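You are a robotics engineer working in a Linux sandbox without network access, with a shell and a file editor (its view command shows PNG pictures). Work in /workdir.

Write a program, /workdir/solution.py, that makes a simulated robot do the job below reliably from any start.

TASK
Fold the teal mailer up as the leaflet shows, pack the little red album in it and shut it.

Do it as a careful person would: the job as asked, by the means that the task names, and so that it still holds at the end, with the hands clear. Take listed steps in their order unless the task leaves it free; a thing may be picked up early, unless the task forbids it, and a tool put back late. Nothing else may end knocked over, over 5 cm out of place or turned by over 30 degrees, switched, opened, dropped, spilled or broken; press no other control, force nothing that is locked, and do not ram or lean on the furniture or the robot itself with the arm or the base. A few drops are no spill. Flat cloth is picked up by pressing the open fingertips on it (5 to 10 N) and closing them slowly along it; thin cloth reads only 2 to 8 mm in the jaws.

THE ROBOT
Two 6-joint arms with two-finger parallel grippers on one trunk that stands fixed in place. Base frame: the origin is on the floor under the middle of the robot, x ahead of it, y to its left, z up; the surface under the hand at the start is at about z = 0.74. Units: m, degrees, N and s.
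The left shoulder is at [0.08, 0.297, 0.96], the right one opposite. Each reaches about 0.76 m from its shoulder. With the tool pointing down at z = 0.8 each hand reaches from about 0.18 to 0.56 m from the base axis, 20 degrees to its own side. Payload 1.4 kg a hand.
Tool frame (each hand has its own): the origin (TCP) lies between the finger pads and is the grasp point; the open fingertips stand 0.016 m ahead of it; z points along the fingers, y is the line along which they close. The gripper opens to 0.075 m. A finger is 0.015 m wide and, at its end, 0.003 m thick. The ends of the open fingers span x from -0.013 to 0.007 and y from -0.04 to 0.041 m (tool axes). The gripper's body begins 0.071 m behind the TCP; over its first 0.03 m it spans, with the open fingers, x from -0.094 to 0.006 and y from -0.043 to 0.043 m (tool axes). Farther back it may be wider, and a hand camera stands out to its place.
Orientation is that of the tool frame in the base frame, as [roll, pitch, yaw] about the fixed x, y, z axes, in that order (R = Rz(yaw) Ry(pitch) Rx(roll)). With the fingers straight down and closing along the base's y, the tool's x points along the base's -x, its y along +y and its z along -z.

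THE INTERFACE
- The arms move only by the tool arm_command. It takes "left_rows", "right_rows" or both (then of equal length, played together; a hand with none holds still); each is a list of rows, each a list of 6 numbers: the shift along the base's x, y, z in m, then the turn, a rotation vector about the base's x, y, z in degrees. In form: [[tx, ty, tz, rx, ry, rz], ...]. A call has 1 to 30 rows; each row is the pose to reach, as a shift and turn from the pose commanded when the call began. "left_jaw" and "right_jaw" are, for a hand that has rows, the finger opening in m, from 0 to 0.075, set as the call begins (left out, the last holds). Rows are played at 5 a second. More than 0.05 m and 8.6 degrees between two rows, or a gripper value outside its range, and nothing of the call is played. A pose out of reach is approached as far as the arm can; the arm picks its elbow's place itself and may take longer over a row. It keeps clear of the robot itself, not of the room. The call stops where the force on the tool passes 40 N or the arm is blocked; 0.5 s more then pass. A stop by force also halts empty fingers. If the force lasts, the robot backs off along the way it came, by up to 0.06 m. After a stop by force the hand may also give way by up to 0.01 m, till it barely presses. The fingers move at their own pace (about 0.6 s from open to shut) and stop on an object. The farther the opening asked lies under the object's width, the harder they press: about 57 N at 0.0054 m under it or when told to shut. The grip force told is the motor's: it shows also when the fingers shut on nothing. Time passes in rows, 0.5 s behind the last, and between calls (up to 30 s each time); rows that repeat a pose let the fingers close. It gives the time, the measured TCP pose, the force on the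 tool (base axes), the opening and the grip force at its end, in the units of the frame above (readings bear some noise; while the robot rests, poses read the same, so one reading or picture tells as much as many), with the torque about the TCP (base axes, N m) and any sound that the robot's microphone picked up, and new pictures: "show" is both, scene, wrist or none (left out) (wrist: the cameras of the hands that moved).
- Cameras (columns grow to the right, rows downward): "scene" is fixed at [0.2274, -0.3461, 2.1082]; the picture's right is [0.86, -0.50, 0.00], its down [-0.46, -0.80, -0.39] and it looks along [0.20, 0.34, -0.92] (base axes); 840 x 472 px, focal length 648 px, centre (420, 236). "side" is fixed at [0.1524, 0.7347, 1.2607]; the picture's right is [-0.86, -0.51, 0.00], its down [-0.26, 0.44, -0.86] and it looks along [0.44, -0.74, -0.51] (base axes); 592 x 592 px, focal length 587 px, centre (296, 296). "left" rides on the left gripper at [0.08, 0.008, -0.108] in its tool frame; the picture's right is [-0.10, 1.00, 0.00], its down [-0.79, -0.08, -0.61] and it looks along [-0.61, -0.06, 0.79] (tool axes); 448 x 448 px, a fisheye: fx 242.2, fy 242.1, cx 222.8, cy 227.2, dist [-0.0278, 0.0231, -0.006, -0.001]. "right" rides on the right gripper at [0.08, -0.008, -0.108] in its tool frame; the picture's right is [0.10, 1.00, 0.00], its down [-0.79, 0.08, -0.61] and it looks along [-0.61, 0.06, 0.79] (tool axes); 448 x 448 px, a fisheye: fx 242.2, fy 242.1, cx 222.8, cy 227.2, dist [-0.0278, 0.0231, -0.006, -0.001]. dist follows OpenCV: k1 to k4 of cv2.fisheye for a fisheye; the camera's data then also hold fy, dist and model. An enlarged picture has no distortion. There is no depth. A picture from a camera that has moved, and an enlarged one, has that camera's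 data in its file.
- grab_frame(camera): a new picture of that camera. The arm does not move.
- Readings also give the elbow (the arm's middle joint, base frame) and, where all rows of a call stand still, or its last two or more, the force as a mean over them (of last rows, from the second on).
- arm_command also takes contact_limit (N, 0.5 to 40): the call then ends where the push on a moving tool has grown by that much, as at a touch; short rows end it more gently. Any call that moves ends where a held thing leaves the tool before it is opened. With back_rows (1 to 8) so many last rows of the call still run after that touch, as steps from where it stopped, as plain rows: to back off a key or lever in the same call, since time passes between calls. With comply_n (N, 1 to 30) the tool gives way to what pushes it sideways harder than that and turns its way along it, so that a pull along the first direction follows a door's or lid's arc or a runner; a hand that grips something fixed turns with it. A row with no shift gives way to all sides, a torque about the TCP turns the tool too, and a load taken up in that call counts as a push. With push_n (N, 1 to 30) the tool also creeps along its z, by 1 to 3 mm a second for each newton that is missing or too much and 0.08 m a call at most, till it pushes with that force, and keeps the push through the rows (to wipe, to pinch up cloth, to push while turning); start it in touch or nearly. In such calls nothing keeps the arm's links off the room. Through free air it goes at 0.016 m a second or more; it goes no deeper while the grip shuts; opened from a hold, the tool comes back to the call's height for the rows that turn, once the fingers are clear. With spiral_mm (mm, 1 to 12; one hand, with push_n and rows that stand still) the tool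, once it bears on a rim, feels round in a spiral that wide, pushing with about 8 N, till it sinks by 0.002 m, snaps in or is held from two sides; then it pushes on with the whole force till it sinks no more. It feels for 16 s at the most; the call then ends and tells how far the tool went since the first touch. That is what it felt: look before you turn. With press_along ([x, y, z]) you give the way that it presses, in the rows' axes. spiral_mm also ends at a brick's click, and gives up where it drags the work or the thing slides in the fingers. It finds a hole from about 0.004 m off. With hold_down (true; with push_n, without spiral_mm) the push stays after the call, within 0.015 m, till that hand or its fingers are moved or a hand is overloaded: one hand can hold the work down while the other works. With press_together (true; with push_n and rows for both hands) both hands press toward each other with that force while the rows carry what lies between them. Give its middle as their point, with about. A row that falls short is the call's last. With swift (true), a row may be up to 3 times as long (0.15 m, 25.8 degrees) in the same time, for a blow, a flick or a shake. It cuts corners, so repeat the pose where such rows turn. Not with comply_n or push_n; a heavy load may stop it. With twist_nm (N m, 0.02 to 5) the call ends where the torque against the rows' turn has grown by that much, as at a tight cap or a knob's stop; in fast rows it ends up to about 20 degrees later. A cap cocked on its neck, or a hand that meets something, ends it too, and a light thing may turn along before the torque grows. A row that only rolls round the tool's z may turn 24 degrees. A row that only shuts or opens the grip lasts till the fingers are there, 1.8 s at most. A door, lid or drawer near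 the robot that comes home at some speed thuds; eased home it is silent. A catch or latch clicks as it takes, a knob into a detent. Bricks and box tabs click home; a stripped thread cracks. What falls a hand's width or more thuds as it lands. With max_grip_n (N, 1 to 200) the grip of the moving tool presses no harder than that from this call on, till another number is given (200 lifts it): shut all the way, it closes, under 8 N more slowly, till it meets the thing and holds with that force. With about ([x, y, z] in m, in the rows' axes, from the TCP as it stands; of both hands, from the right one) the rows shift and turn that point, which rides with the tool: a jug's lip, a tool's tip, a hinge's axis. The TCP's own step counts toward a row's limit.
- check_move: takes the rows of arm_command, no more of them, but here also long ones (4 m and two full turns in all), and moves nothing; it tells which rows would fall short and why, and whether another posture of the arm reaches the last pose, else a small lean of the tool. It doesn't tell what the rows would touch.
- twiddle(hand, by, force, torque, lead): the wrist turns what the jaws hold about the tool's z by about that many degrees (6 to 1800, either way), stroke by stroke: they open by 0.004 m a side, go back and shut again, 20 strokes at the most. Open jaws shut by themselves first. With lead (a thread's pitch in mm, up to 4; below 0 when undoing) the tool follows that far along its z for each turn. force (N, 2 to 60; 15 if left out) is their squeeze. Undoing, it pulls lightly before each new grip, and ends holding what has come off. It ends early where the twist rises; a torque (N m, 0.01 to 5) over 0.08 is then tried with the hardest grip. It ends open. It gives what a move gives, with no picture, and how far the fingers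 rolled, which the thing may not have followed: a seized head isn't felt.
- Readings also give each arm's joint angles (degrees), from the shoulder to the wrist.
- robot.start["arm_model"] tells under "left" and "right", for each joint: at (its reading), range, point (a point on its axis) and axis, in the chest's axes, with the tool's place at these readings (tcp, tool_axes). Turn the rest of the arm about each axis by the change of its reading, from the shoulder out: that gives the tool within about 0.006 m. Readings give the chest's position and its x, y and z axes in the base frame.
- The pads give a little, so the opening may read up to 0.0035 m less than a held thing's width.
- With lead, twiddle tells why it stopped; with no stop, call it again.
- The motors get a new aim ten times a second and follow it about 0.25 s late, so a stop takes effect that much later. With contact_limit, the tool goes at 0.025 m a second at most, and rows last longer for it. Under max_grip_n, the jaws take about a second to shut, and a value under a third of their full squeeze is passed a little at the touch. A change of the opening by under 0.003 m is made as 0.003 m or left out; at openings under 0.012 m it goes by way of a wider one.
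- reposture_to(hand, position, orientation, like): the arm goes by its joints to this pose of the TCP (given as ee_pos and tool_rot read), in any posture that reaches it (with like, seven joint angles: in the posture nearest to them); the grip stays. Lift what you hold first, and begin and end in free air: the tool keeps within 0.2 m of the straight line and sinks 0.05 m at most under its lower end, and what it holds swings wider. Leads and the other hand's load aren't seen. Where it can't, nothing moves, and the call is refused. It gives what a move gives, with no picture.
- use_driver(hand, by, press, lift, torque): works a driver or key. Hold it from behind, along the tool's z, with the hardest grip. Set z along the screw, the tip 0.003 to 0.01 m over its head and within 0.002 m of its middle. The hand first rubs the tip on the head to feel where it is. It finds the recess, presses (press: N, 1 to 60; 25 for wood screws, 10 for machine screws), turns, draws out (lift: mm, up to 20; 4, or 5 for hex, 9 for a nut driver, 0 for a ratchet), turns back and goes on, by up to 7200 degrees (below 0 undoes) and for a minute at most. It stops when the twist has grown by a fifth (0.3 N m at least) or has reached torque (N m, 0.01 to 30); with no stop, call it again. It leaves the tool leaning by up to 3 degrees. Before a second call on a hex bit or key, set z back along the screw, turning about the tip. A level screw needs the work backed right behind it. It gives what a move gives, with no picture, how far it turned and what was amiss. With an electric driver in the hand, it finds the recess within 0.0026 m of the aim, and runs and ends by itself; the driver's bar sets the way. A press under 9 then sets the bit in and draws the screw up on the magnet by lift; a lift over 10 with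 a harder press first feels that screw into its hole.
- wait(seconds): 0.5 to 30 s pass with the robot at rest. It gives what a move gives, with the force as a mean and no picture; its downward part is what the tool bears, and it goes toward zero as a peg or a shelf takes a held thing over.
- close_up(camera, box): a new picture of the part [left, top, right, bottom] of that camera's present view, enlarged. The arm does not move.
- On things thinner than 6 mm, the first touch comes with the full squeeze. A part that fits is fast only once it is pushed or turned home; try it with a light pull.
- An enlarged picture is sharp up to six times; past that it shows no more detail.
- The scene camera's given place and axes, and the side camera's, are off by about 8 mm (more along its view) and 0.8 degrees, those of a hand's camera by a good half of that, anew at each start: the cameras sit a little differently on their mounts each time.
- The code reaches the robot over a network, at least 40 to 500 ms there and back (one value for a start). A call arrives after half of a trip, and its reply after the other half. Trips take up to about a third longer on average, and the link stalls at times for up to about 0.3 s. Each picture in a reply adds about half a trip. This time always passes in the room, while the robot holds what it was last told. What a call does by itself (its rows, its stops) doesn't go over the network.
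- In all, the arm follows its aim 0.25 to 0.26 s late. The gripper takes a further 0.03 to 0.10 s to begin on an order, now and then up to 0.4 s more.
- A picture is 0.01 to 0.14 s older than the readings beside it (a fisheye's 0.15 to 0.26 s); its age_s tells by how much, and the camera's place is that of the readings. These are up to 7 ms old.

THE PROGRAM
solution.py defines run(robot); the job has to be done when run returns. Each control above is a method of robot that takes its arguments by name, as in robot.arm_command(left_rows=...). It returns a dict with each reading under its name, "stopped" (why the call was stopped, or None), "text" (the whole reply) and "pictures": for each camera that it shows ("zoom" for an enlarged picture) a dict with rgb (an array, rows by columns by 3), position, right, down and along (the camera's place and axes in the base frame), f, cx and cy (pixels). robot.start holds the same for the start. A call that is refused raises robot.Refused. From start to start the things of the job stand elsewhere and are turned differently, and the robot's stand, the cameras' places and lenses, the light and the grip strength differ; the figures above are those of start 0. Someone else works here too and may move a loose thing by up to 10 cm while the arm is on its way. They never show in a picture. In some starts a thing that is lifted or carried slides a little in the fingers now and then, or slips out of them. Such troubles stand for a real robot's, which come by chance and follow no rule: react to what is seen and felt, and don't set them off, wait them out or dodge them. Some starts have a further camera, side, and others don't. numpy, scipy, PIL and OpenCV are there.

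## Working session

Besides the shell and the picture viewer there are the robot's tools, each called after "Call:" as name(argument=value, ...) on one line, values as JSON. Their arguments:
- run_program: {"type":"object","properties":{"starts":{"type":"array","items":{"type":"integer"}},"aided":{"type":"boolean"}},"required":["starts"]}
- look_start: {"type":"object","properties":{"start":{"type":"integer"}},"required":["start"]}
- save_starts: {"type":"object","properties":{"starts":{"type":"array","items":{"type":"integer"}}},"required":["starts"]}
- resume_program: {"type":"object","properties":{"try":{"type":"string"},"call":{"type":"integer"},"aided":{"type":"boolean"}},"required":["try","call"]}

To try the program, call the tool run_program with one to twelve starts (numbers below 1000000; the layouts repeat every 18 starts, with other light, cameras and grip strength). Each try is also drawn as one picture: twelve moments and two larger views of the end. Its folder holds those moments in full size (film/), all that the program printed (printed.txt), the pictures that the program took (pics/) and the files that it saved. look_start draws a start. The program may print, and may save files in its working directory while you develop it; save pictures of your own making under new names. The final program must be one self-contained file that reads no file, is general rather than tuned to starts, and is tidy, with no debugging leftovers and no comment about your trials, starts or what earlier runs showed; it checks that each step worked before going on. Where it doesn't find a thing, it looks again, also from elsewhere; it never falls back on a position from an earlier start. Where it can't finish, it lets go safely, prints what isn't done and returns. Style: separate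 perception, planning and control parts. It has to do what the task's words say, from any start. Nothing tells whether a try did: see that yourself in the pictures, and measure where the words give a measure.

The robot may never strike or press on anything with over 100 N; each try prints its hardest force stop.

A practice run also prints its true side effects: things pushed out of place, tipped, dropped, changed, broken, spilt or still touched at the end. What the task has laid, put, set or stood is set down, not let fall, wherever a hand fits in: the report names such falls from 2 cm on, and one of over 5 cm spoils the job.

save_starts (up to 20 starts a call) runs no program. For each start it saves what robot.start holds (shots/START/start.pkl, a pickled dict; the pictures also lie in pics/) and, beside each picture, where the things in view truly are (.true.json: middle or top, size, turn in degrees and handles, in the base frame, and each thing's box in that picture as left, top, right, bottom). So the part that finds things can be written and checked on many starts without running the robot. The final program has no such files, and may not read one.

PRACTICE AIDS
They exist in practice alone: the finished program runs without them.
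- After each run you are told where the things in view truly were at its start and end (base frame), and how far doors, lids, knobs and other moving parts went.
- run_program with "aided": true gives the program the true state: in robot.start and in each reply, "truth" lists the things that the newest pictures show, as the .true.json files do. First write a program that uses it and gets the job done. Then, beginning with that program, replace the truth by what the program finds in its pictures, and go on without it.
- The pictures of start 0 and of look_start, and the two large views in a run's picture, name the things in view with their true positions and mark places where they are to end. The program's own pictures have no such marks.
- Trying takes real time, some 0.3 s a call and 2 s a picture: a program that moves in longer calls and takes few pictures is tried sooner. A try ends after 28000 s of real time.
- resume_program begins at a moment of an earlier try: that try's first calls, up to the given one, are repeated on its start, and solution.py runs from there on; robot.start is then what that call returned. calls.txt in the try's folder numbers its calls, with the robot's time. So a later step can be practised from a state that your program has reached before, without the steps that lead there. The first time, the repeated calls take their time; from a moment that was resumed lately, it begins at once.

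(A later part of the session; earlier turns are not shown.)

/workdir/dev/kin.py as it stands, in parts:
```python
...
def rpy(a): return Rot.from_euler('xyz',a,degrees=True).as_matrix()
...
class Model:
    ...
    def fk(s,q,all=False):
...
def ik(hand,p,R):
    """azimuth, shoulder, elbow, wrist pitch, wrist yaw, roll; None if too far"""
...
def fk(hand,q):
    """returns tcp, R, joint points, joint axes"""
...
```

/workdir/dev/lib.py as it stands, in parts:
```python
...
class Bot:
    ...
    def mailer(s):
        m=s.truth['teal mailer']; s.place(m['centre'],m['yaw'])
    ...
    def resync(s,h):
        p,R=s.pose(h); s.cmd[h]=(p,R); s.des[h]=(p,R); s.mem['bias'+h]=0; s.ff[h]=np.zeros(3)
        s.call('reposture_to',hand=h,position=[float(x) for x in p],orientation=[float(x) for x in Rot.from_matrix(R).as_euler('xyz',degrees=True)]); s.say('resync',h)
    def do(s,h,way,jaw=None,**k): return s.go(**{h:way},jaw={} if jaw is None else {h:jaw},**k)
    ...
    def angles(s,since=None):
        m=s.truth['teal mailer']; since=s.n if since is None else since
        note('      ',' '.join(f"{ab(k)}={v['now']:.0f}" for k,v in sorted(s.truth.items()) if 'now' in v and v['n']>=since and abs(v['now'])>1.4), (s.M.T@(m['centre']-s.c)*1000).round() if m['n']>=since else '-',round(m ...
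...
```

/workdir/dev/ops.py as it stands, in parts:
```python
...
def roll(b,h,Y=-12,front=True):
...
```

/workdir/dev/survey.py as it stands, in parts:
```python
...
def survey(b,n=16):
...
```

```bash
mkdir -p /workdir/src; cd /workdir; cat > src/a_math.py <<'EOF'
import cv2
import numpy as np
from scipy.optimize import least_squares
from scipy.spatial import cKDTree
from scipy.spatial.transform import Rotation

EX, EY, EZ = np.eye(3)
TABLE = 740.0


def cos(deg):
    return np.cos(np.radians(deg))


def sin(deg):
    return np.sin(np.radians(deg))


def vec(*values):
    return np.array(values, float)


def norm(v):
    return float(np.sqrt(np.dot(v, v)))


def unit(v):
    return np.asarray(v, float) / norm(v)


def cross(a, b):
    return vec(a[1] * b[2] - a[2] * b[1], a[2] * b[0] - a[0] * b[2], a[0] * b[1] - a[1] * b[0])


def azimuth(v):
    return np.degrees(np.arctan2(v[1], v[0]))


def wrap(deg, period=360):
    return (deg + period / 2) % period - period / 2


def turn(v):
    """Rotation matrix of a rotation vector in degrees."""
    return cv2.Rodrigues(np.radians(np.asarray(v, float)))[0]


def turn_of(R):
    return Rotation.from_matrix(R).as_rotvec(degrees=True)


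def frame(z, x_hint):
    z = unit(z)
    x = unit(x_hint - z * (z @ x_hint))
    return np.array([x, cross(z, x), z]).T
EOF
cat > src/b_mailer.py <<'EOF'
from a_math import *

CARD = 3.0


def arc(cx, cy, radius, start, end, n=6):
    return [(cx + radius * cos(a), cy + radius * sin(a)) for a in np.linspace(start, end, n)]


def blank():
    """Panels of the flat blank: parent, a point of the crease, the way out from it, outline."""
    panels = {
        "base": (None, None, None, [(-93.2, -59), (93.2, -59), (93.2, 59), (-93.2, 59)]),
        "front": ("base", (0, -59), -EY, [(-90, -59), (-90, -111.3), *arc(0, -111.3, 10, 180, 0), (90, -111.3), (90, -59)]),
        "back": ("base", (0, 59), EY, [(-90, 59), (90, 59), (90, 112.3), (-90, 112.3)]),
        "lid": ("back", (0, 112.3), EY, [(-82, 112.3), (82, 112.3), (82, 226.7), (-82, 226.7)]),
        "tuck": ("lid", (0, 226.7), EY, [(-77.5, 226.7), (77.5, 226.7), *arc(57.5, 253, 20, 0, 90), *arc(-57.5, 253, 20, 90, 180)]),
    }
    ear = [(89.9, 61.5), (141, 61.5), (145, 65), (145, 93), (120, 108), (89.9, 109.5)]
    inner = [(153.1, 56), (204.5, 53)]
    halves = {
        "front ear": ("front", 89.9, [(x, -y) for x, y in ear]),
        "back ear": ("back", 89.9, ear),
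        "wing": ("lid", 82, [(82, 115), (95, 119.5), (110, 135), (126, 165), (126, 204), (82, 219)]),
        "outer": ("base", 93.2, [(93.2, -59.5), (146.4, -59.5), (146.4, 59.5), (93.2, 59.5)]),
        "top": ("outer", 146.4, [(146.4, -56.3), (153.1, -56.3), (153.1, 56.3), (146.4, 56.3)]),
        "inner": ("top", 153.1, inner + [(x, -y) for x, y in inner[::-1]]),
    }
    for side, k in (("left", -1), ("right", 1)):
        for name, (parent, crease, outline) in halves.items():
            parent = parent if parent in panels else f"{side} {parent}"
            panels[f"{side} {name}"] = (parent, (k * crease, 0), k * EX, [(k * x, y) for x, y in outline])
    return panels


PANELS = blank()
HINGES = list(PANELS)[1:]
POSE = ["x", "y", "z", "yaw", "pitch", "roll"]


def outline_samples(step=4.0):
    """Points along all outlines in the flat blank, with their outward normals and panel numbers."""
    rows = []
    for i, (*_, outline) in enumerate(PANELS.values()):
        corners = np.array(outline, float)
        if cv2.contourArea(corners.astype("f4"), True) < 0:
            corners = corners[::-1]
        for a, b in zip(corners, np.roll(corners, -1, 0)):
            n, d = int(np.ceil(norm(b - a) / step)), unit(b - a)
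            rows += [(*(a + (b - a) * t / n), CARD / 2, d[1], -d[0], 0, i, t > 0) for t in range(n)]
    rows = np.array(rows)
    return rows[:, :3], rows[:, 3:6], rows[:, 6].astype(int), rows[:, 7] > 0


RIM, RIM_NORMAL, RIM_PANEL, RIM_STRAIGHT = outline_samples()


class Mailer(dict):
    """Pose and crease angles. Own frame: origin under the base's middle, x to the right, y to the back."""

    def but(self, changes=(), **more):
        return Mailer({**self, **dict(changes), **more})

    @property
    def origin(self):
        return vec(self["x"], self["y"], self["z"])

    @property
    def axes(self):
        return turn(EZ * self["yaw"]) @ turn([self["pitch"], self["roll"], 0])

    def frames(self):
        """Rotation and shift that carry each panel from the flat blank into the base frame."""
        frames = {"base": (self.axes, self.origin)}
        for name in HINGES:
            parent, point, out, _ = PANELS[name]
            (Rp, tp), pivot, R = frames[parent], vec(*point, CARD / 2), turn(cross(out, EZ) * self[name])
            frames[name] = (Rp @ R, tp + Rp @ (pivot - R @ pivot))
        return frames

    def stacked(self):
        R, t = zip(*self.frames().values())
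        return np.array(R), np.array(t)


def flat_mailer(x, y, yaw):
    return Mailer(dict.fromkeys(POSE + HINGES, 0.0), x=x, y=y, z=TABLE, yaw=yaw)
EOF
cat > src/d_see.py <<'EOF'
from b_mailer import *


class View:
    """A picture with its camera. tint is 0 on the table, about 0.3 on grey things and 1 on teal card."""

    def __init__(self, picture, table_tint=None):
        self.data = picture
        self.position = 1000 * np.array(picture["position"], float)
        self.axes = frame(picture["along"], np.array(picture["right"], float))
        rgb = np.asarray(picture["rgb"], "f4")
        self.rgb = cv2.GaussianBlur(rgb, (0, 0), 0.8) + 6
        self.size = rgb.shape[:2]
        tint = np.log((self.rgb[..., 1] + self.rgb[..., 2]) / 2 / self.rgb[..., 0])
        wood = tint[(tint < -0.27) & (tint > -0.75) & (self.rgb[..., 0] > 90)]
        self.table_tint = table_tint or (float(np.median(wood)) if wood.size > 500 else -0.5)
        self.tint = np.where(self.rgb.max(2) > 20, tint - self.table_tint, 0.35).astype("f4")

    def project(self, points, offset=None):
        """Pixels of base-frame points; offset shifts (mm) and turns (degrees) the camera in its own axes."""
        d = self.data
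        c = (points - self.position) @ self.axes
        if offset is not None:
            c = (c - offset[:3]) @ turn(offset[3:])
        if d.get("dist") is None:
            xy = c[..., :2] / np.maximum(c[..., 2:], 1.0)
        else:
            r = np.hypot(c[..., :1], c[..., 1:2]) + 1e-9
            a = np.minimum(np.arctan2(r, c[..., 2:]), 1.6)
            xy = c[..., :2] / r * a * np.polyval([*d["dist"][::-1], 1], a * a)
        return xy * [d["f"], d.get("fy") or d["f"]] + [d["cx"] - 0.5, d["cy"] - 0.5]

    def sample(self, image, pixels, outside):
        pixels = pixels.astype("f4")
        return cv2.remap(image, pixels[..., 0], pixels[..., 1], cv2.INTER_LINEAR, borderValue=outside)


def rim_points(stacked, side, chosen=slice(None), out=0.0):
    R, t = stacked
    panel = RIM_PANEL[chosen]
    local = RIM[chosen] + out * RIM_NORMAL[chosen] + side[panel, None] * EZ * CARD / 2
    return np.einsum("nij,nj->ni", R[panel], local) + t[panel]


def facing(stacked, view):
    """For each panel +1 if the camera sees its inner face, else -1."""
    R, t = stacked
    return np.sign(np.einsum("ni,ni->n", R[:, :, 2], view.position - t) - CARD / 2)


def silhouette(view, pixels, scale=1.0):
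    mask = np.zeros([int(n * scale) for n in view.size], "u1")
    fixed = np.clip((pixels + 0.5) * scale * 8 - 4, -30000, 30000).astype("i4")
    for polygon in np.split(fixed, np.flatnonzero(np.diff(RIM_PANEL)) + 1):
        cv2.fillPoly(mask, [polygon], 1, shift=3)
    return mask


def match_edges(view, stacked, offset, reach):
    """Pair points of the model's silhouette with the teal card's edge, looking up to reach mm away."""
    side = facing(stacked, view)
    points = rim_points(stacked, side)
    pixels = view.project(points, offset)
    along = np.zeros_like(pixels)
    along[1:] = pixels[1:] - pixels[:-1]
    normal = along[:, ::-1] * [1, -1] / (np.linalg.norm(along, axis=1, keepdims=True) + 1e-9)
    normal *= np.sign(np.sum(normal * (view.project(rim_points(stacked, side, out=1.0), offset) - pixels), 1))[:, None]
    density = view.data["f"] / np.linalg.norm(points - view.position, axis=1)
    mask = silhouette(view, pixels)
    free = view.sample(mask, pixels[:, None] + normal[:, None] * vec(2.5, 5)[:, None], 1).max(1) == 0
    chosen = np.flatnonzero(free & RIM_STRAIGHT & (np.linalg.norm(along, axis=1) > density))
    if not chosen.size:
        return side, chosen, np.zeros((0, 2)), np.zeros((0, 2)), np.zeros(0), 0
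    pixels, normal, density = pixels[chosen], normal[chosen], density[chosen]
    half = int(min(60, reach * density.max())) + 6
    steps = np.arange(-half, half + 1.0)
    line = pixels[:, None] + normal[:, None] * steps[:, None]
    tint = view.sample(view.tint, line, 0.35)
    teal = tint > 0.62
    edge = np.zeros_like(teal)
    edge[:, 5:-6] = teal[:, 4:-7] & teal[:, 5:-6] & ~teal[:, 6:-5] & ~teal[:, 7:-4] & ~teal[:, 9:-2]
    rows, k = np.arange(len(chosen)), np.argmin(np.where(edge, np.abs(steps), 1e3), 1).clip(5, len(steps) - 7)
    window = k[:, None] + np.arange(-2, 5)
    colour = view.sample(view.rgb, line[rows[:, None], window], 0)
    level = (colour[..., 1] + colour[..., 2]) / 2 - colour[..., 0] * np.exp(view.table_tint + 0.5)
    share = np.clip((level - level[:, -1:]) / (level[:, :1] - level[:, -1:] + 1e-3), 0, 1)
    shift = steps[k] - 2.5 + share.sum(1)
    on_table = tint[rows, k + 4] < 0.17
    good = edge[rows, k] & (np.abs(shift) < reach * density + 1) & (on_table | (shift > 1.5))
    target = pixels + normal * shift[:, None]
    return side, chosen[good], target[good], normal[good], density[good], len(chosen)


def fit(views, mailer, spread, camera_spread=None, reaches=(20, 20, 12, 12, 8, 8, 5, 5, 3, 3), start=None):
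    """Fit the entries of mailer named in spread, and each view's camera offset, to the card's edges."""
    names = list(spread)
    loose = [i for i, s in enumerate(camera_spread or []) if s is not None]
    prior = np.r_[[mailer[n] for n in names], np.zeros(6 * len(loose))]
    sigma = np.r_[[spread[n] for n in names], *[np.repeat(camera_spread[i], 3) for i in loose]]
    x = prior.copy()
    if start is not None:
        x[:len(names)] = [start[n] for n in names]

    def unpack(x):
        offsets = dict(zip(loose, x[len(names):].reshape(-1, 6)))
        return mailer.but(zip(names, x)), [offsets.get(i) for i in range(len(views))]

    def misfit(x, matches):
        model, offsets = unpack(x)
        stacked = model.stacked()
        return np.concatenate([
            np.sum((view.project(rim_points(stacked, side, chosen), offset) - target) * normal, 1) / density
            for view, offset, (side, chosen, target, normal, density, _) in zip(views, offsets, matches)])

    for reach in reaches:
        model, offsets = unpack(x)
        stacked = model.stacked()
        matches = [match_edges(view, stacked, offset, reach) for view, offset in zip(views, offsets)]
        error = misfit(x, matches)
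        J = np.array([misfit(x + 0.01 * e, matches) - error for e in np.eye(len(x))]).T / 0.01
        step = np.zeros(len(x))
        for _ in range(4):
            weight = 0.3 / (1 + ((error + J @ step) / (reach / 3)) ** 2) / max(1, reach / 5) ** 2
            H = J.T @ (J * weight[:, None]) + np.diag(sigma ** -2.0)
            step = -np.linalg.solve(H, J.T @ (weight * error) + (x - prior) / sigma ** 2)
        x += step
    model, offsets = unpack(x)
    return model, offsets, H, error + J @ step, matches
EOF
cat > dev/cal1.py <<'EOF'
import sys,pickle,time; sys.path.insert(0,'/workdir/src')
from d_see import *
np.set_printoptions(precision=1,suppress=True,linewidth=200)
def draw(view,m,off,matches=None):
    im=np.ascontiguousarray(view.data['rgb'][...,::-1]).copy(); st=m.stacked(); px=view.project(rim_points(st,facing(st,view)),off)
    for poly in np.split((px*8).astype('i4'),np.flatnonzero(np.diff(RIM_PANEL))+1): cv2.polylines(im,[poly],True,(0,255,255),1,cv2.LINE_AA,3)
    if matches:
        for p in matches[2]: cv2.circle(im,tuple(int(x) for x in p.round()),1,(255,0,255),-1)
    return im
if __name__=='__main__':
  for s in sys.argv[1:]:
    data,truth,_=pickle.load(open(f'/workdir/runs/081_start{s}/survey.pkl','rb'))
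    m=flat_mailer(truth['centre'][0]*1000,truth['centre'][1]*1000,truth['yaw']); ims=[]; out=[]
    for d in data[1:]:
        v=View(next(iter(d['pics'].values()))); t=time.time()
        _,off,H,e,ma=fit([v],m,{},[(10,4)],reaches=(35,35,25,25,15,15,8,8,5,3,3))
        if len(sys.argv)==2: print(d['tag'],off[0],len(e),ma[0][5],f'{np.median(np.abs(e)):.2f}',np.sqrt(np.diag(np.linalg.inv(H))).round(2),f'{time.time()-t:.2f}')
        ims.append(cv2.resize(draw(v,m,off[0],ma[0]),(300,300),interpolation=cv2.INTER_AREA)); out.append((d['tag'],d['r'],d['sg'],v.position,v.axes,off[0],H,len(e),np.median(np.abs(e))))
    pickle.dump(out,open(f'/tmp/cal{s}.pkl','wb'))
    cv2.imwrite('/tmp/a.png',np.vstack([np.hstack(ims[i:i+5]) for i in (0,5,20)]))
EOF
python dev/cal1.py 14
```

```text
scene [ 2.1 -4.4  9.9  0.5  0.8 -0.9] 349 354 0.19 [4.8 4.5 0.9 0.2 0.2 0.1] 0.04
side [10.  -1.7 -2.1 -0.1 -0.2 -0.3] 256 356 0.15 [1.9 1.6 1.5 0.1 0.1 0.1] 0.04
left [-15.7   8.   -7.4   1.    3.9  -1.8] 139 354 0.36 [1.7 1.6 0.6 0.3 0.3 0.1] 0.04
left [-14.3  -2.1  -2.1  -1.1   3.3  -1.6] 224 317 0.28 [0.6 1.3 0.7 0.2 0.1 0.1] 0.04
left [-10.2  -2.   -9.7  -1.4   3.   -2.7] 271 312 0.33 [0.8 1.  0.4 0.2 0.1 0.1] 0.04
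left [-9.5 -6.4 -4.9 -1.7  1.5 -2.8] 203 350 0.33 [1.4 1.  0.6 0.2 0.2 0.1] 0.04
left [ 1.3  1.6 -4.5  0.5 -0.3 -3.4] 174 355 0.40 [1.3 1.4 1.  0.2 0.3 0.2] 0.04
left [-1.4  0.7 -4.  -0.5  0.8 -3.6] 106 268 0.28 [1.6 1.6 0.6 0.3 0.3 0.2] 0.03
left [-5.5 -3.6 -4.4 -1.1  1.2 -3.7] 183 351 0.22 [1.7 0.8 0.3 0.1 0.2 0.1] 0.04
left [-2.   1.5 -3.6 -0.3  0.6 -3.9] 168 355 0.39 [0.9 0.9 0.4 0.2 0.2 0.1] 0.04
left [-0.7 -0.9 -2.7 -1.   0.4 -3.1] 103 297 0.17 [1.7 1.5 1.1 0.3 0.4 0.1] 0.04
left [ 3.1  6.4 -6.   0.1 -0.5 -2.8] 219 354 0.20 [1.2 1.1 0.6 0.2 0.2 0.1] 0.04
left [-0.5 -4.5 -4.9 -0.6  0.2 -2.2] 121 335 0.22 [2.4 1.5 1.5 0.3 0.3 0.1] 0.03
left [-5.1 -3.6 -6.1 -1.6  1.1 -3.3] 176 285 0.18 [1.2 0.8 1.3 0.1 0.2 0.1] 0.04
left [-14.   -0.4  -4.4  -0.7   3.6  -1.8] 251 286 0.40 [0.8 0.8 0.5 0.1 0.1 0.1] 0.04
left [-10.6  -4.6  -5.   -1.5   2.6  -1.6] 214 280 0.31 [0.8 0.8 0.4 0.2 0.1 0.1] 0.04
left [-12.7  -3.2  -3.3  -1.1   3.3  -1.8] 217 268 0.20 [0.9 1.  0.7 0.2 0.1 0.1] 0.04
left [-8.5 -5.  -5.  -1.3  2.6 -1.8] 123 186 0.20 [1.6 1.4 0.9 0.3 0.3 0.1] 0.03
right [ 6.5 -4.5 -5.4 -1.6  0.2 -2.5] 283 300 0.20 [0.8 0.6 0.4 0.1 0.1 0.1] 0.04
right [ 5.4 -1.1 -4.  -0.6 -0.8 -2.5] 280 307 0.30 [0.5 1.  0.6 0.1 0.1 0.1] 0.04
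right [ 2.9 -6.3 -3.6 -0.8  0.9 -3.4] 239 244 0.19 [1.1 1.  1.  0.1 0.1 0.1] 0.04
right [ 0.8 -9.5 -2.7 -0.6  1.1 -3.4] 198 198 0.30 [1.2 2.5 1.  0.4 0.2 0.1] 0.03
right [ 4.7 -2.4 -1.4 -0.3 -0.5 -2.4] 209 249 0.33 [1.1 0.9 0.7 0.2 0.2 0.1] 0.04
right [ 7.4 -0.9 -4.5 -0.5 -1.  -1.9] 239 311 0.22 [0.8 0.8 0.3 0.2 0.1 0.1] 0.04
right [ 2.3  3.9 -3.5  1.  -0.8 -1.5] 282 316 0.19 [1.1 0.9 0.6 0.2 0.1 0.1] 0.04
right [ 4.1 -0.7 -0.8 -0.3 -0.2 -2.9] 226 253 0.29 [1.4 1.2 0.8 0.2 0.2 0.1] 0.04
right [ 2.9  4.1 -5.8  0.1 -0.6 -2.5] 284 352 0.21 [0.7 0.8 0.5 0.1 0.1 0.1] 0.04
right [ 5.  -5.4 -5.9 -2.6  0.7 -1.3] 269 281 0.24 [1.8 0.5 0.8 0.1 0.3 0.1] 0.04
right [ 6.3 -9.1 -3.1 -2.7  0.6 -2. ] 194 346 0.17 [1.7 0.9 0.7 0.1 0.2 0.1] 0.04
right [ 6.3 -1.9 -2.1 -0.8 -1.1 -2.3] 265 320 0.34 [0.7 1.1 0.6 0.1 0.1 0.1] 0.04
right [  4.6 -12.4  -3.9  -2.9   1.4  -1.7] 194 352 0.26 [1.5 0.6 0.5 0.1 0.2 0.1] 0.04
right [  6.7 -10.9  -6.7  -2.6   1.   -0.1] 283 336 0.20 [1.3 0.4 0.5 0.1 0.2 0.1] 0.04
right [ -3.9 -14.9  -6.7  -1.5   2.9  -0.9] 242 352 0.20 [0.8 1.4 1.  0.2 0.1 0.1] 0.04
right [ -2.5 -14.   -8.   -1.1   2.7  -0.7] 152 353 0.22 [2.3 1.9 0.9 0.3 0.5 0.1] 0.04
```

View /tmp/a.png

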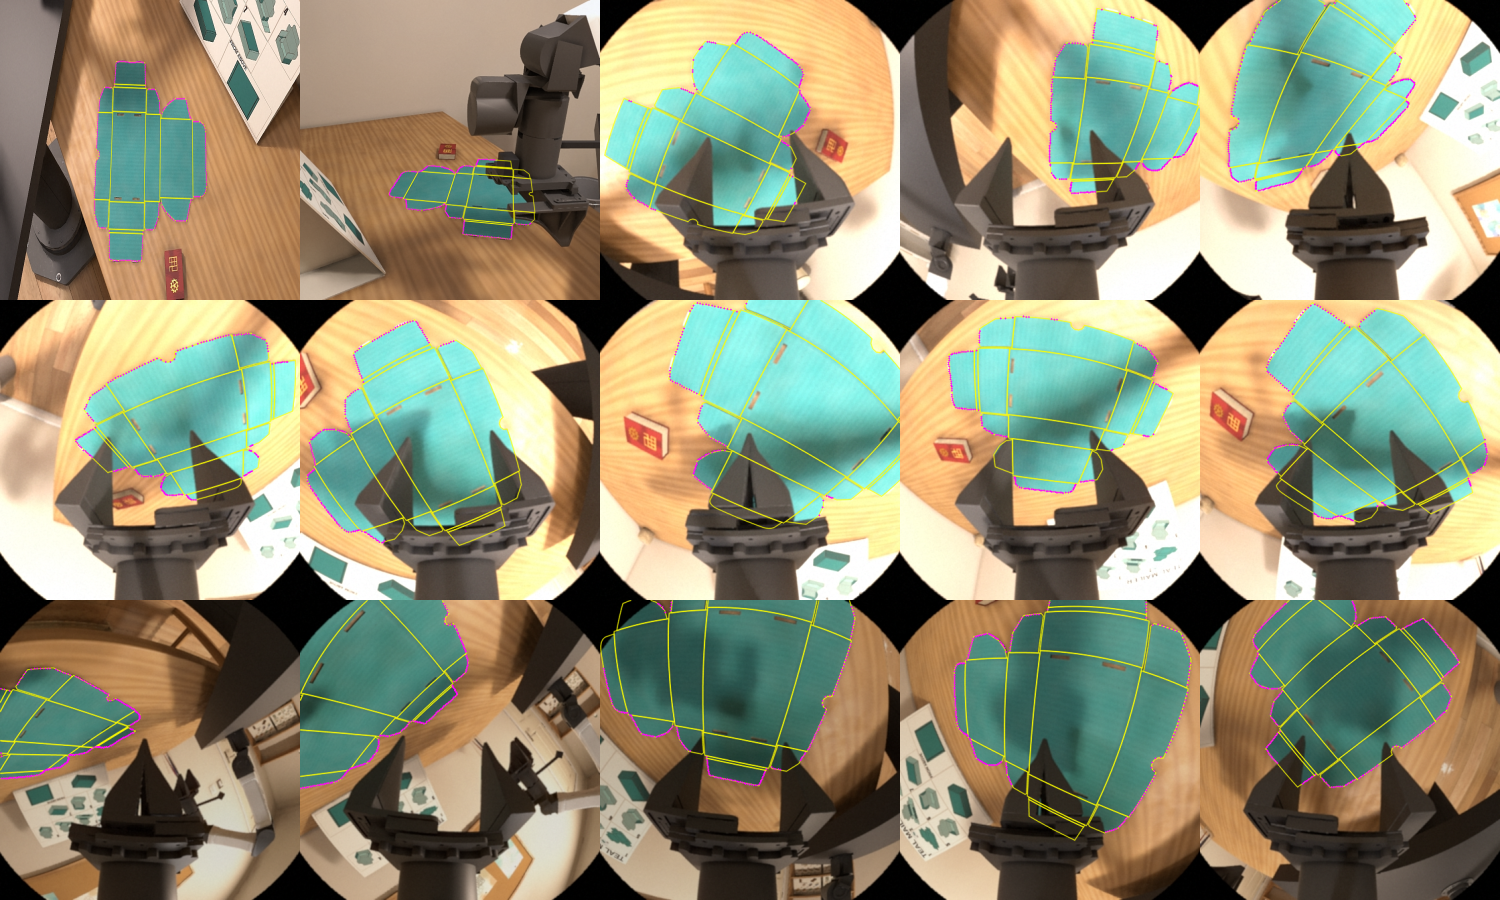

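```bash
cd /workdir; python dev/cal1.py 0 5 8; cat > dev/cal2.py <<'EOF'
import sys,pickle; sys.path.insert(0,'/workdir/src'); sys.path.insert(0,'/workdir/dev')
from a_math import *
import kin
np.set_printoptions(precision=1,suppress=True,linewidth=200)
def load(s):
    out={h:[] for h in ('left','right')}
    for tag,r,sg,pos,axes,off,H,n,med in pickle.load(open(f'/tmp/cal{s}.pkl','rb')):
        if tag in out and med<0.6 and n>90:
            p,R=np.array(r[tag+'_ee_pos']),kin.rpy(r[tag+'_tool_rot']); q=kin.ik(tag,p,R)
            out[tag].append(dict(q=q,mp=R.T@(pos-p*1000),mR=R.T@axes,pos=pos+axes@off[:3],axes=axes@turn(off[3:]),W=np.linalg.cholesky(np.linalg.inv(np.linalg.inv(H)+np.diag([.3,.3,.3,.05,.05,.05])**2)).T,sg=sg[tag]))
    return out
def grav(h,q,m):
    p,R,pts,axs=kin.fk(h,q); g=vec(0,0,-9.81)
    parts=[((pts[1]+pts[2])/2,m[0],2),((pts[2]+pts[3])/2,m[1],3),((pts[3]+pts[4])/2,m[2],4),(pts[4]+R@vec(m[4],0,m[5]),m[3],6)]
    return np.array([sum(axs[j]@np.cross(c-pts[j],g*w) for c,w,k in parts if j<k) for j in range(6)])
M0=[1.2,1.0,0.4,0.9,0.02,0.06]
def resid(h,D,dq,mount,extra,raw=False):
    out=[]
    for d in D:
        p,R,_,_=kin.fk(h,d['q']+dq+extra(h,d)); pos=p*1000+R@d['mp']; axes=R@d['mR']; pos=pos+axes@mount[:3]; axes=axes@turn(mount[3:])
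        e=np.r_[d['axes'].T@(pos-d['pos']),turn_of(d['axes'].T@axes)]; out.append(e if raw else d['W']@e)
    return np.array(out)
if __name__=='__main__':
  for s in (14,0,5,8):
    A=load(s)
    for h,D in A.items():
        for d in D: d['g']=grav(h,d['q'],M0)
        for name,n,ex in (('offs',0,lambda x:lambda h,d:0),('flex',6,lambda x:lambda h,d:x*d['g']),('flex+bl',12,lambda x:lambda h,d:x[:6]*d['g']+x[6:]*np.tanh(d['g']/0.03))):
            f=lambda x:np.r_[resid(h,D,x[:6],x[6:12],ex(x[12:])).ravel(),x[:6]/3,x[6:9]/5,x[9:12]/0.6,x[12:]/3]
            r=least_squares(f,np.zeros(12+n)); x=r.x; e=resid(h,D,x[:6],x[6:12],ex(x[12:]),True)
            print(s,h[0],len(D),f'{name:8s} chi {np.sqrt(np.mean(r.fun**2)):.2f}',e.std(0),'dq',x[:6],'mt',x[6:12],x[12:].round(2))
EOF
python dev/cal2.py
```

```text
14 l 16 offs     chi 3.23 [3.8 2.8 1.4 0.3 0.5 0.3] dq [-0.1 -0.8  2.5 -3.1  0.2 -3.1] mt [-0.9  2.3 -9.3  0.   0.2 -0.2] []
14 l 16 flex     chi 2.45 [2.8 2.6 1.6 0.3 0.4 0.3] dq [ 0.  -3.1  2.1 -3.5  0.  -3. ] mt [-2.   2.  -6.3  0.3  0.3 -0. ] [ 0.   0.1  0.3 -0.2  0.5 -3.3]
14 l 16 flex+bl  chi 2.34 [2.7 2.7 1.5 0.3 0.4 0.3] dq [ 0.  -1.5  1.1 -3.6  0.  -3. ] mt [-2.   2.2 -6.5  0.4  0.3 -0. ] [ 0.   0.1  0.4 -0.7  0.2 -4.4  0.  -1.5  1.1  0.1  0.1  0.1]
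14 r 16 offs     chi 2.78 [1.5 2.4 1.2 0.3 0.2 0.3] dq [ 0.7 -0.8  1.6 -2.7 -0.9 -0.7] mt [ 5.5 -5.2 -7.  -0.5  0.1 -0.3] []
14 r 16 flex     chi 2.04 [1.2 2.1 1.4 0.3 0.2 0.2] dq [ 0.8 -2.7  2.2 -2.5 -1.  -0.7] mt [ 5.  -6.7 -4.7 -0.5  0.2 -0.3] [ 0.   0.1 -0.1  0.6  0.4  1.1]
14 r 16 flex+bl  chi 1.93 [1.2 2.1 1.4 0.3 0.2 0.2] dq [ 0.8 -1.4  1.1 -2.6 -1.  -0.7] mt [ 4.9 -6.8 -4.5 -0.4  0.2 -0.3] [ 0.   0.1 -0.1  0.4  0.7 -2.  -0.  -1.4  1.1  0.1 -0.1  0.2]
0 l 16 offs     chi 2.29 [1.1 1.7 1.  0.3 0.3 0.2] dq [-0.1  0.4 -0.6  0.7  1.3 -0.2] mt [ 4.1  4.8 -3.9 -0.4  0.4 -0.1] []
0 l 16 flex     chi 1.93 [1.  1.3 1.  0.3 0.2 0.2] dq [-0.2  0.9 -1.2  0.8  1.4 -0.4] mt [ 4.6  4.4 -4.  -0.6  0.4 -0. ] [-0.  -0.1  0.1  0.8 -0.5  0.6]
0 l 16 flex+bl  chi 1.86 [1.  1.3 0.9 0.3 0.2 0.2] dq [-0.2  0.5 -0.6  1.   1.4 -0.4] mt [ 4.6  4.2 -3.6 -0.6  0.4 -0. ] [ 0.  -0.1  0.1  1.  -0.2  2.2  0.   0.5 -0.6 -0.  -0.1 -0.1]
0 r 16 offs     chi 3.63 [2.5 2.3 1.8 0.3 0.4 0.3] dq [-1.5  0.8 -0.7  2.9  0.8 -3.4] mt [-3.6  3.   0.7  0.5 -0.   0.1] []
0 r 16 flex     chi 3.07 [2.2 2.  1.9 0.3 0.4 0.3] dq [-1.5  1.5  0.4  3.1  0.7 -3.3] mt [-2.9  1.7  0.7  0.4  0.   0.1] [-0.  -0.1 -0.4  1.   0.1  0.3]
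0 r 16 flex+bl  chi 2.89 [2.1 2.  1.9 0.3 0.4 0.3] dq [-1.5  0.8  0.3  3.2  0.7 -3.4] mt [-3.   1.6  1.   0.3 -0.   0.1] [ 0.  -0.1 -0.4  0.9  0.8 -7.5  0.   0.8  0.3  0.1 -0.2  0.7]
5 l 16 offs     chi 2.05 [1.4 1.3 0.9 0.2 0.2 0.2] dq [-0.8 -0.5  0.7 -0.4  2.4 -1.9] mt [ 3.2  4.2 -5.6 -0.   0.5 -0.1] []
5 l 16 flex     chi 1.77 [1.4 1.2 0.9 0.2 0.2 0.2] dq [-0.8 -1.1  1.5 -0.1  2.4 -1.9] mt [ 3.4  3.4 -4.3 -0.   0.5 -0.1] [-0.   0.1 -0.2  0.9  0.1 -1.6]
5 l 16 flex+bl  chi 1.71 [1.4 1.2 0.8 0.2 0.2 0.2] dq [-0.8 -0.6  0.7 -0.1  2.4 -2. ] mt [ 3.5  3.4 -4.4 -0.   0.5 -0.1] [-0.   0.1 -0.2  1.1 -0.1 -3.9 -0.  -0.6  0.7 -0.   0.1  0.2]
5 r 16 offs     chi 3.61 [3.2 2.4 1.1 0.5 0.5 0.3] dq [-1.7  1.4 -0.8  2.8  1.7 -1.5] mt [ 0.2  5.4 -8.4 -0.2  0.   0.1] []
5 r 16 flex     chi 3.25 [2.9 2.3 1.1 0.5 0.5 0.3] dq [-1.7  1.8 -1.5  2.7  1.7 -1.5] mt [ 0.3  4.1 -7.2 -0.2  0.1  0.1] [-0.  -0.1  0.2  0.5 -0.1 -0.7]
5 r 16 flex+bl  chi 2.96 [3.  2.3 1.1 0.4 0.4 0.4] dq [-1.7  0.8 -0.8  2.7  1.7 -1.5] mt [ 0.2  4.  -7.  -0.2  0.1  0.1] [-0.  -0.1  0.2  0.3 -1.8  2.9  0.   0.8 -0.8  0.1  0.5 -0.3]
8 l 16 offs     chi 2.70 [2.5 1.3 0.6 0.2 0.4 0.2] dq [ 0.6 -0.8  1.8 -1.9 -0.8 -2.6] mt [-0.9 -2.8 -1.9 -0.1  0.5  0. ] []
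8 l 16 flex     chi 2.19 [2.1 1.  0.7 0.2 0.4 0.3] dq [ 0.6 -1.8  1.3 -2.  -0.8 -2.7] mt [-0.8 -2.9 -1.4  0.   0.5  0.1] [0.  0.1 0.2 0.3 0.2 1.1]
8 l 16 flex+bl  chi 2.12 [2.1 1.  0.7 0.2 0.4 0.3] dq [ 0.6 -0.9  0.7 -2.  -0.8 -2.7] mt [-0.8 -3.  -1.4 -0.   0.5  0.1] [ 0.   0.1  0.2  0.2  0.1  3.  -0.  -0.9  0.7  0.   0.  -0.1]
8 r 16 offs     chi 1.78 [1.6 0.9 0.8 0.2 0.3 0.1] dq [-0.2  1.1 -0.6  0.1 -0.3 -0.4] mt [ 1.3  4.6  4.5 -0.2 -0.  -0.1] []
8 r 16 flex     chi 1.58 [1.5 0.8 0.8 0.2 0.3 0.2] dq [-0.1  0.9 -0.8  0.1 -0.4 -0.3] mt [ 1.   3.5  5.8 -0.1  0.1  0. ] [-0.  -0.   0.1  0.4  0.6  0.1]
8 r 16 flex+bl  chi 1.47 [1.5 0.9 0.9 0.2 0.2 0.1] dq [-0.1  0.5 -0.4  0.1 -0.4 -0.3] mt [ 0.9  3.5  6.  -0.1  0.1  0. ] [ 0.  -0.   0.1  0.5  0.1  2.6  0.   0.5 -0.4 -0.1  0.1 -0.2]
```

```bash
cd /workdir; cat > dev/cal3.py <<'EOF'
from cal2 import *
def resid(h,D,x,opts,raw=False):
    out=[]; it=iter(np.split(x,np.cumsum([6,6]+[N[o] for o in opts])))
    dq=next(it); mount=next(it); P={o:next(it) for o in opts}
    for d in D:
        q=d['q']+dq+P.get('flex',0)*d['g']+P.get('dir',0)*d['sg']+P.get('gain',0)*d['q']/100+P.get('bl',0)*np.tanh(d['g']/0.03)
        if 'sin' in P: q=q+P['sin'][:6]*sin(d['q'])+P['sin'][6:]*cos(d['q'])
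        p,R,pts,axs=kin.fk(h,q); p=p*1000
        if 'len' in P: p=p+sum(unit(pts[i+1]-pts[i])*P['len'][i-1] for i in (1,2,3))
        if 'base' in P: p=p+P['base']
        if 'tilt' in P: T=turn([*P['tilt'],0]); p=T@(p-kin.BASE[h]*1000)+kin.BASE[h]*1000; R=T@R
        pos=p+R@d['mp']; axes=R@d['mR']; pos=pos+axes@mount[:3]; axes=axes@turn(mount[3:])
        e=np.r_[d['axes'].T@(pos-d['pos']),turn_of(d['axes'].T@axes)]; out.append(e if raw else d['W']@e)
    return np.array(out)
N=dict(flex=6,dir=6,gain=6,bl=6,len=3,base=3,tilt=2,sin=12)
AA={s:load(s) for s in (14,0,5,8)}
for opts in eval(sys.argv[1]):
  print(opts)
  for s,A in AA.items():
    for h,D in A.items():
        for d in D: d['g']=grav(h,d['q'],M0)
        n=sum(N[o] for o in opts)
        f=lambda x:np.r_[resid(h,D,x,opts).ravel(),x[:6]/3,x[6:9]/5,x[9:12]/0.6,x[12:]/5]
        r=least_squares(f,np.zeros(12+n)); x=r.x; e=resid(h,D,x,opts,True)
        if len(sys.argv)>2: print('  ',s,h[0],f'chi {np.sqrt(np.sum(r.fun**2)/(96-12-n)):.2f}',e.std(0),'dq',x[:6],'mt',x[6:12],x[12:])
        else: print(f'{np.sqrt(np.sum(r.fun**2)/(96-12-n)):.2f}',end=' ')
  print()
EOF
cd dev; python cal3.py "[[],['base'],['base','tilt'],['base','len'],['base','dir'],['base','gain'],['base','flex'],['base','bl'],['base','sin']]"
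```

```text
[]
3.66 3.16 2.60 4.12 2.32 4.09 3.06 2.01 
['base']
2.18 2.22 2.07 2.37 1.60 2.66 2.57 1.87 
['base', 'tilt']
1.64 1.85 1.83 1.88 1.57 1.91 2.05 1.82 
['base', 'len']
2.07 2.01 1.96 2.39 1.43 2.62 2.22 1.80 
['base', 'dir']
1.89 1.70 1.75 1.87 1.16 2.30 1.95 1.42 
['base', 'gain']
2.08 1.88 2.06 2.16 1.46 2.59 2.31 1.67 
['base', 'flex']
2.06 1.94 1.91 2.26 1.50 2.67 2.50 1.79 
['base', 'bl']
2.18 2.03 2.00 2.23 1.59 2.67 2.57 1.89 
['base', 'sin']
2.10 1.83 2.06 2.12 1.44 2.40 2.27 1.59 
```

```bash
cd /workdir/dev; python cal3.py "[['base','tilt','dir'],['base','tilt','dir','len'],['base','tilt','dir','flex'],['base','tilt','dir','gain']]" v
```

```text
['base', 'tilt', 'dir']
   14 l chi 1.04 [0.7 1.  0.6 0.1 0.1 0.1] dq [ 0.5  1.4 -0.2 -2.7 -0.8 -2.9] mt [-1.   2.1 -5.1  0.4  0.1  0. ] [-13.1   2.9   3.5   0.5  -1.   -0.2  -0.1  -0.   -0.   -0.1  -0. ]
   14 r chi 1.17 [1.  0.3 0.7 0.1 0.2 0.1] dq [ 0.4  1.5 -0.1 -2.7 -0.4 -0.9] mt [ 4.6 -4.1 -7.5 -0.4  0.2 -0. ] [-8.  -1.4  2.2  0.  -1.2 -0.2 -0.1 -0.1 -0.1 -0.1 -0.1]
   0 l chi 1.42 [0.7 0.8 0.7 0.1 0.1 0.1] dq [ 0.   1.1 -0.4  0.8  1.2 -0.4] mt [ 5.   5.3 -5.7 -0.5  0.2 -0. ] [ 0.9 -3.4 -1.9  0.1 -0.9 -0.1 -0.   0.  -0.1 -0.1 -0.1]
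   0 r chi 1.20 [0.8 0.8 0.5 0.2 0.2 0.1] dq [-0.2  1.5  0.1  2.4  1.2 -1.9] mt [-1.6  3.8 -4.7 -0.1 -0.1 -0. ] [13.  -1.9 -1.  -0.1 -1.  -0.2 -0.1 -0.1 -0.1 -0.1 -0.1]
   5 l chi 1.13 [0.7 0.5 0.5 0.1 0.1 0.1] dq [-0.   0.2  0.5 -0.4  2.4 -1.4] mt [ 3.9  4.2 -6.9 -0.2  0.3  0.1] [-0.6 -5.8  0.5 -0.1 -0.2 -0.1 -0.  -0.  -0.1 -0.1 -0.1]
   5 r chi 1.32 [1.2 1.2 0.7 0.2 0.2 0.1] dq [-0.3  1.9 -0.4  2.8  2.5 -0.1] mt [  0.7   5.3 -11.4  -0.6   0.1   0.1] [13.7 -4.5 -3.5  0.  -1.4 -0.1 -0.   0.  -0.1 -0.1 -0.1]
   8 l chi 1.21 [0.6 0.4 0.5 0.1 0.1 0.1] dq [ 0.5  0.7  0.6 -2.  -1.3 -3. ] mt [-0.5 -2.8 -0.3  0.2  0.5  0.2] [-5.8  3.3  1.8  0.2 -0.8 -0.2 -0.1 -0.  -0.  -0.1 -0.1]
   8 r chi 0.97 [0.8 0.7 0.5 0.1 0.1 0.1] dq [0.2 0.9 0.  0.  0.2 0.2] mt [ 0.8  4.4  5.3 -0.1 -0.  -0.1] [ 3.1 -1.1 -1.2 -0.2 -0.8 -0.2 -0.1 -0.1 -0.1 -0.1 -0. ]

['base', 'tilt', 'dir', 'len']
   14 l chi 0.95 [0.7 0.9 0.5 0.1 0.1 0.1] dq [ 0.5  1.4 -0.6 -2.2 -0.7 -2.9] mt [-0.8  1.7 -4.4  0.3  0.1  0. ] [-14.2   3.5  -3.1   0.5  -1.1  -0.2  -0.1  -0.   -0.   -0.2  -0.    2.1  -0.1  -3.7]
   14 r chi 1.07 [1.  0.5 0.7 0.1 0.2 0.1] dq [ 0.3  1.3 -0.4 -2.2 -0.5 -1. ] mt [ 4.4 -4.5 -6.9 -0.4  0.2 -0. ] [-7.3 -0.1 -3.5 -0.1 -1.  -0.1 -0.1 -0.  -0.1 -0.1 -0.1  0.7 -1.9 -3.4]
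   0 l chi 1.30 [0.7 0.7 0.6 0.1 0.1 0.1] dq [-0.   1.1 -0.8  1.2  1.2 -0.4] mt [ 5.4  4.6 -4.3 -0.5  0.2 -0. ] [ 0.6 -3.1 -8.2  0.  -0.9 -0.1 -0.   0.  -0.1 -0.1 -0.1  1.3 -1.  -4.5]
   0 r chi 1.19 [0.8 0.8 0.5 0.2 0.1 0.1] dq [-0.1  1.6 -0.2  2.6  1.2 -1.9] mt [-1.6  3.2 -3.7 -0.1 -0.1 -0. ] [12.3 -3.8 -2.  -0.1 -1.  -0.2 -0.1 -0.  -0.1 -0.1 -0.1  0.4  1.2 -2. ]
   5 l chi 1.00 [0.6 0.4 0.5 0.1 0.1 0.1] dq [-0.   0.1  0.   0.1  2.4 -1.4] mt [ 4.   4.6 -6.8 -0.2  0.3  0. ] [ 0.6 -6.3 -5.9 -0.1 -0.2 -0.1  0.   0.  -0.1 -0.1 -0.1 -0.5 -2.5 -3.8]
   5 r chi 1.31 [1.1 1.3 0.6 0.2 0.2 0.1] dq [-0.3  1.8 -0.8  3.1  2.5 -0.1] mt [ 0.7  4.2 -9.9 -0.6  0.1  0.1] [12.9 -6.1 -5.5 -0.1 -1.3 -0.1 -0.   0.  -0.1 -0.2 -0.1  0.5  0.9 -2.7]
   8 l chi 0.95 [0.5 0.5 0.4 0.1 0.1 0.1] dq [ 0.5  0.4  0.3 -1.6 -1.3 -3. ] mt [-0.7 -1.8 -1.4  0.2  0.5  0.3] [-2.7  1.3 -3.5  0.3 -0.6 -0.1 -0.1  0.  -0.  -0.1 -0.1 -0.9 -4.  -1.1]
   8 r chi 0.88 [0.8 0.7 0.5 0.1 0.1 0.1] dq [ 0.2  0.7 -0.3  0.4  0.1  0.2] mt [ 0.9  4.1  5.5 -0.1 -0.  -0.1] [ 4.2 -0.2 -5.2 -0.2 -0.6 -0.2 -0.1 -0.  -0.1 -0.1 -0.   0.5 -1.8 -2.1]

['base', 'tilt', 'dir', 'flex']
   14 l chi 1.00 [0.6 1.  0.6 0.1 0.1 0.1] dq [ 0.4  0.3  0.4 -2.4 -0.8 -3. ] mt [-1.   2.  -5.   0.3  0.1  0. ] [-12.3   2.7   1.2   0.7  -0.9  -0.2  -0.1  -0.    0.   -0.1  -0.    0.    0.1  -0.1   0.5  -0.2   0.8]
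   14 r chi 0.83 [0.8 0.5 0.5 0.1 0.1 0.1] dq [ 0.4  0.8 -0.2 -2.4 -0.4 -0.9] mt [ 4.3 -5.  -6.5 -0.3  0.2 -0. ] [-7.3 -0.4 -0.2  0.4 -1.4 -0.1 -0.1  0.  -0.  -0.1 -0.1 -0.   0.1  0.1  0.5  0.8 -0.4]
   0 l chi 1.19 [0.6 0.7 0.5 0.1 0.1 0.1] dq [-0.   0.6 -0.5  1.   1.2 -0.4] mt [ 5.2  4.6 -4.6 -0.5  0.2 -0.1] [ 1.1 -3.3 -2.2  0.  -1.  -0.1 -0.1  0.  -0.  -0.1 -0.1 -0.   0.   0.   0.7  0.1  2.4]
   0 r chi 1.16 [0.6 0.6 0.5 0.1 0.1 0.1] dq [-0.1  0.5  0.1  2.6  1.2 -1.9] mt [-1.7  3.2 -3.6 -0.1 -0.   0. ] [13.4 -2.  -2.6 -0.2 -1.  -0.1 -0.1 -0.  -0.1 -0.1 -0.1 -0.   0.   0.   0.3  0.4 -0.7]
   5 l chi 0.96 [0.6 0.5 0.4 0.1 0.1 0.1] dq [-0.1 -0.3  0.4 -0.2  2.4 -1.4] mt [ 3.9  3.7 -5.7 -0.   0.3  0.1] [-0.2 -5.6  0.4 -0.3 -0.5 -0.1 -0.  -0.  -0.1 -0.1 -0.1 -0.   0.1  0.1  0.5  0.8  0. ]
   5 r chi 1.27 [1.1 1.1 0.6 0.2 0.2 0.1] dq [-0.3  1.5 -1.1  2.8  2.5 -0.1] mt [  0.6   5.  -10.7  -0.6   0.1   0.1] [13.4 -4.4 -3.  -0.3 -1.2 -0.1 -0.  -0.  -0.1 -0.2 -0.1 -0.  -0.   0.2  0.  -0.3 -0. ]
   8 l chi 0.89 [0.4 0.6 0.5 0.1 0.1 0.1] dq [ 0.5  0.1  0.1 -1.8 -1.2 -3. ] mt [-0.4 -3.1  0.3  0.3  0.5  0.3] [-5.4  2.6 -0.1 -0.  -1.1 -0.1 -0.1 -0.  -0.  -0.1 -0.1 -0.   0.   0.2  0.3  0.8  1.1]
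   8 r chi 0.67 [0.7 0.7 0.4 0.1 0.1 0.1] dq [ 0.3  0.4 -0.3  0.2  0.1  0.2] mt [ 0.6  3.9  6.1 -0.   0.  -0. ] [ 3.5 -1.3 -2.9  0.1 -0.9 -0.2 -0.1 -0.  -0.  -0.1 -0.1  0.   0.   0.1  0.2  0.5  0.2]

['base', 'tilt', 'dir', 'gain']
   14 l chi 0.89 [0.6 0.8 0.6 0.1 0.1 0.1] dq [ 0.7 -0.2  0.7 -1.9 -0.7 -3. ] mt [-0.9  2.1 -5.   0.4  0.1  0. ] [-10.4   1.6  -1.9   0.5  -1.   -0.2  -0.1  -0.   -0.   -0.2  -0.    0.9   0.8  -0.2  -0.6   0.2  -0.1]
   14 r chi 0.90 [0.8 0.5 0.6 0.1 0.1 0.1] dq [ 0.6  0.9  0.2 -2.  -0.5 -0.9] mt [ 4.5 -4.4 -7.  -0.4  0.2 -0.1] [-7.7 -0.9 -0.1  0.1 -1.  -0.1 -0.1 -0.1 -0.  -0.1 -0.1 -0.4  0.4 -0.2 -0.7 -0.2  0.1]
   0 l chi 1.33 [0.6 0.6 0.6 0.1 0.1 0.1] dq [ 0.1  0.2  0.2  1.4  1.2 -0.4] mt [ 5.3  5.1 -5.1 -0.4  0.2 -0.1] [ 2.5 -4.1 -3.7  0.1 -0.9 -0.2 -0.   0.  -0.  -0.1 -0.1  0.6  0.7 -0.2 -0.7  0.1 -0.2]
   0 r chi 1.15 [0.6 0.6 0.5 0.1 0.1 0.1] dq [-0.4  0.5  0.6  3.1  1.2 -1.8] mt [-1.8  3.2 -3.5 -0.1 -0.   0. ] [14.1 -1.4 -4.1 -0.1 -1.1 -0.2 -0.1 -0.1 -0.1 -0.1 -0.1  0.6  0.5 -0.2 -0.7 -0.2  0. ]
   5 l chi 0.99 [0.5 0.5 0.4 0.1 0.1 0.1] dq [-0.1 -0.1  1.3  0.2  2.4 -1.5] mt [ 3.8  4.  -5.9 -0.2  0.3  0. ] [-0.  -5.4 -0.3 -0.2 -0.4 -0.1 -0.   0.  -0.  -0.1 -0.1  0.1  0.1 -0.6 -0.9 -0.4 -0.1]
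   5 r chi 1.28 [1.1 1.  0.6 0.2 0.2 0.1] dq [-0.7  1.1  0.8  3.1  2.6 -0. ] mt [  0.6   4.8 -10.8  -0.6   0.1   0.1] [14.7 -3.2 -5.  -0.3 -1.3 -0.1 -0.   0.  -0.1 -0.2 -0.1  0.7 -0.3 -0.7 -0.7  0.3 -0.1]
   8 l chi 0.85 [0.3 0.5 0.4 0.1 0.1 0.1] dq [ 0.4  0.3  1.8 -1.6 -1.2 -3. ] mt [-0.6 -2.3 -0.2  0.2  0.5  0.3] [-5.1  2.5 -0.9  0.1 -1.  -0.1 -0.1 -0.  -0.  -0.1 -0.1 -0.4 -0.1 -0.8 -0.8 -0.6 -0.1]
   8 r chi 0.77 [0.7 0.8 0.5 0.1 0.1 0.1] dq [0.3 0.2 1.  0.5 0.1 0.2] mt [ 0.5  4.1  5.6 -0.1  0.  -0. ] [ 4.3 -0.4 -4.1 -0.1 -0.7 -0.1 -0.1 -0.  -0.  -0.1 -0.  -0.1 -0.1 -0.7 -0.7 -0.2  0. ]
```

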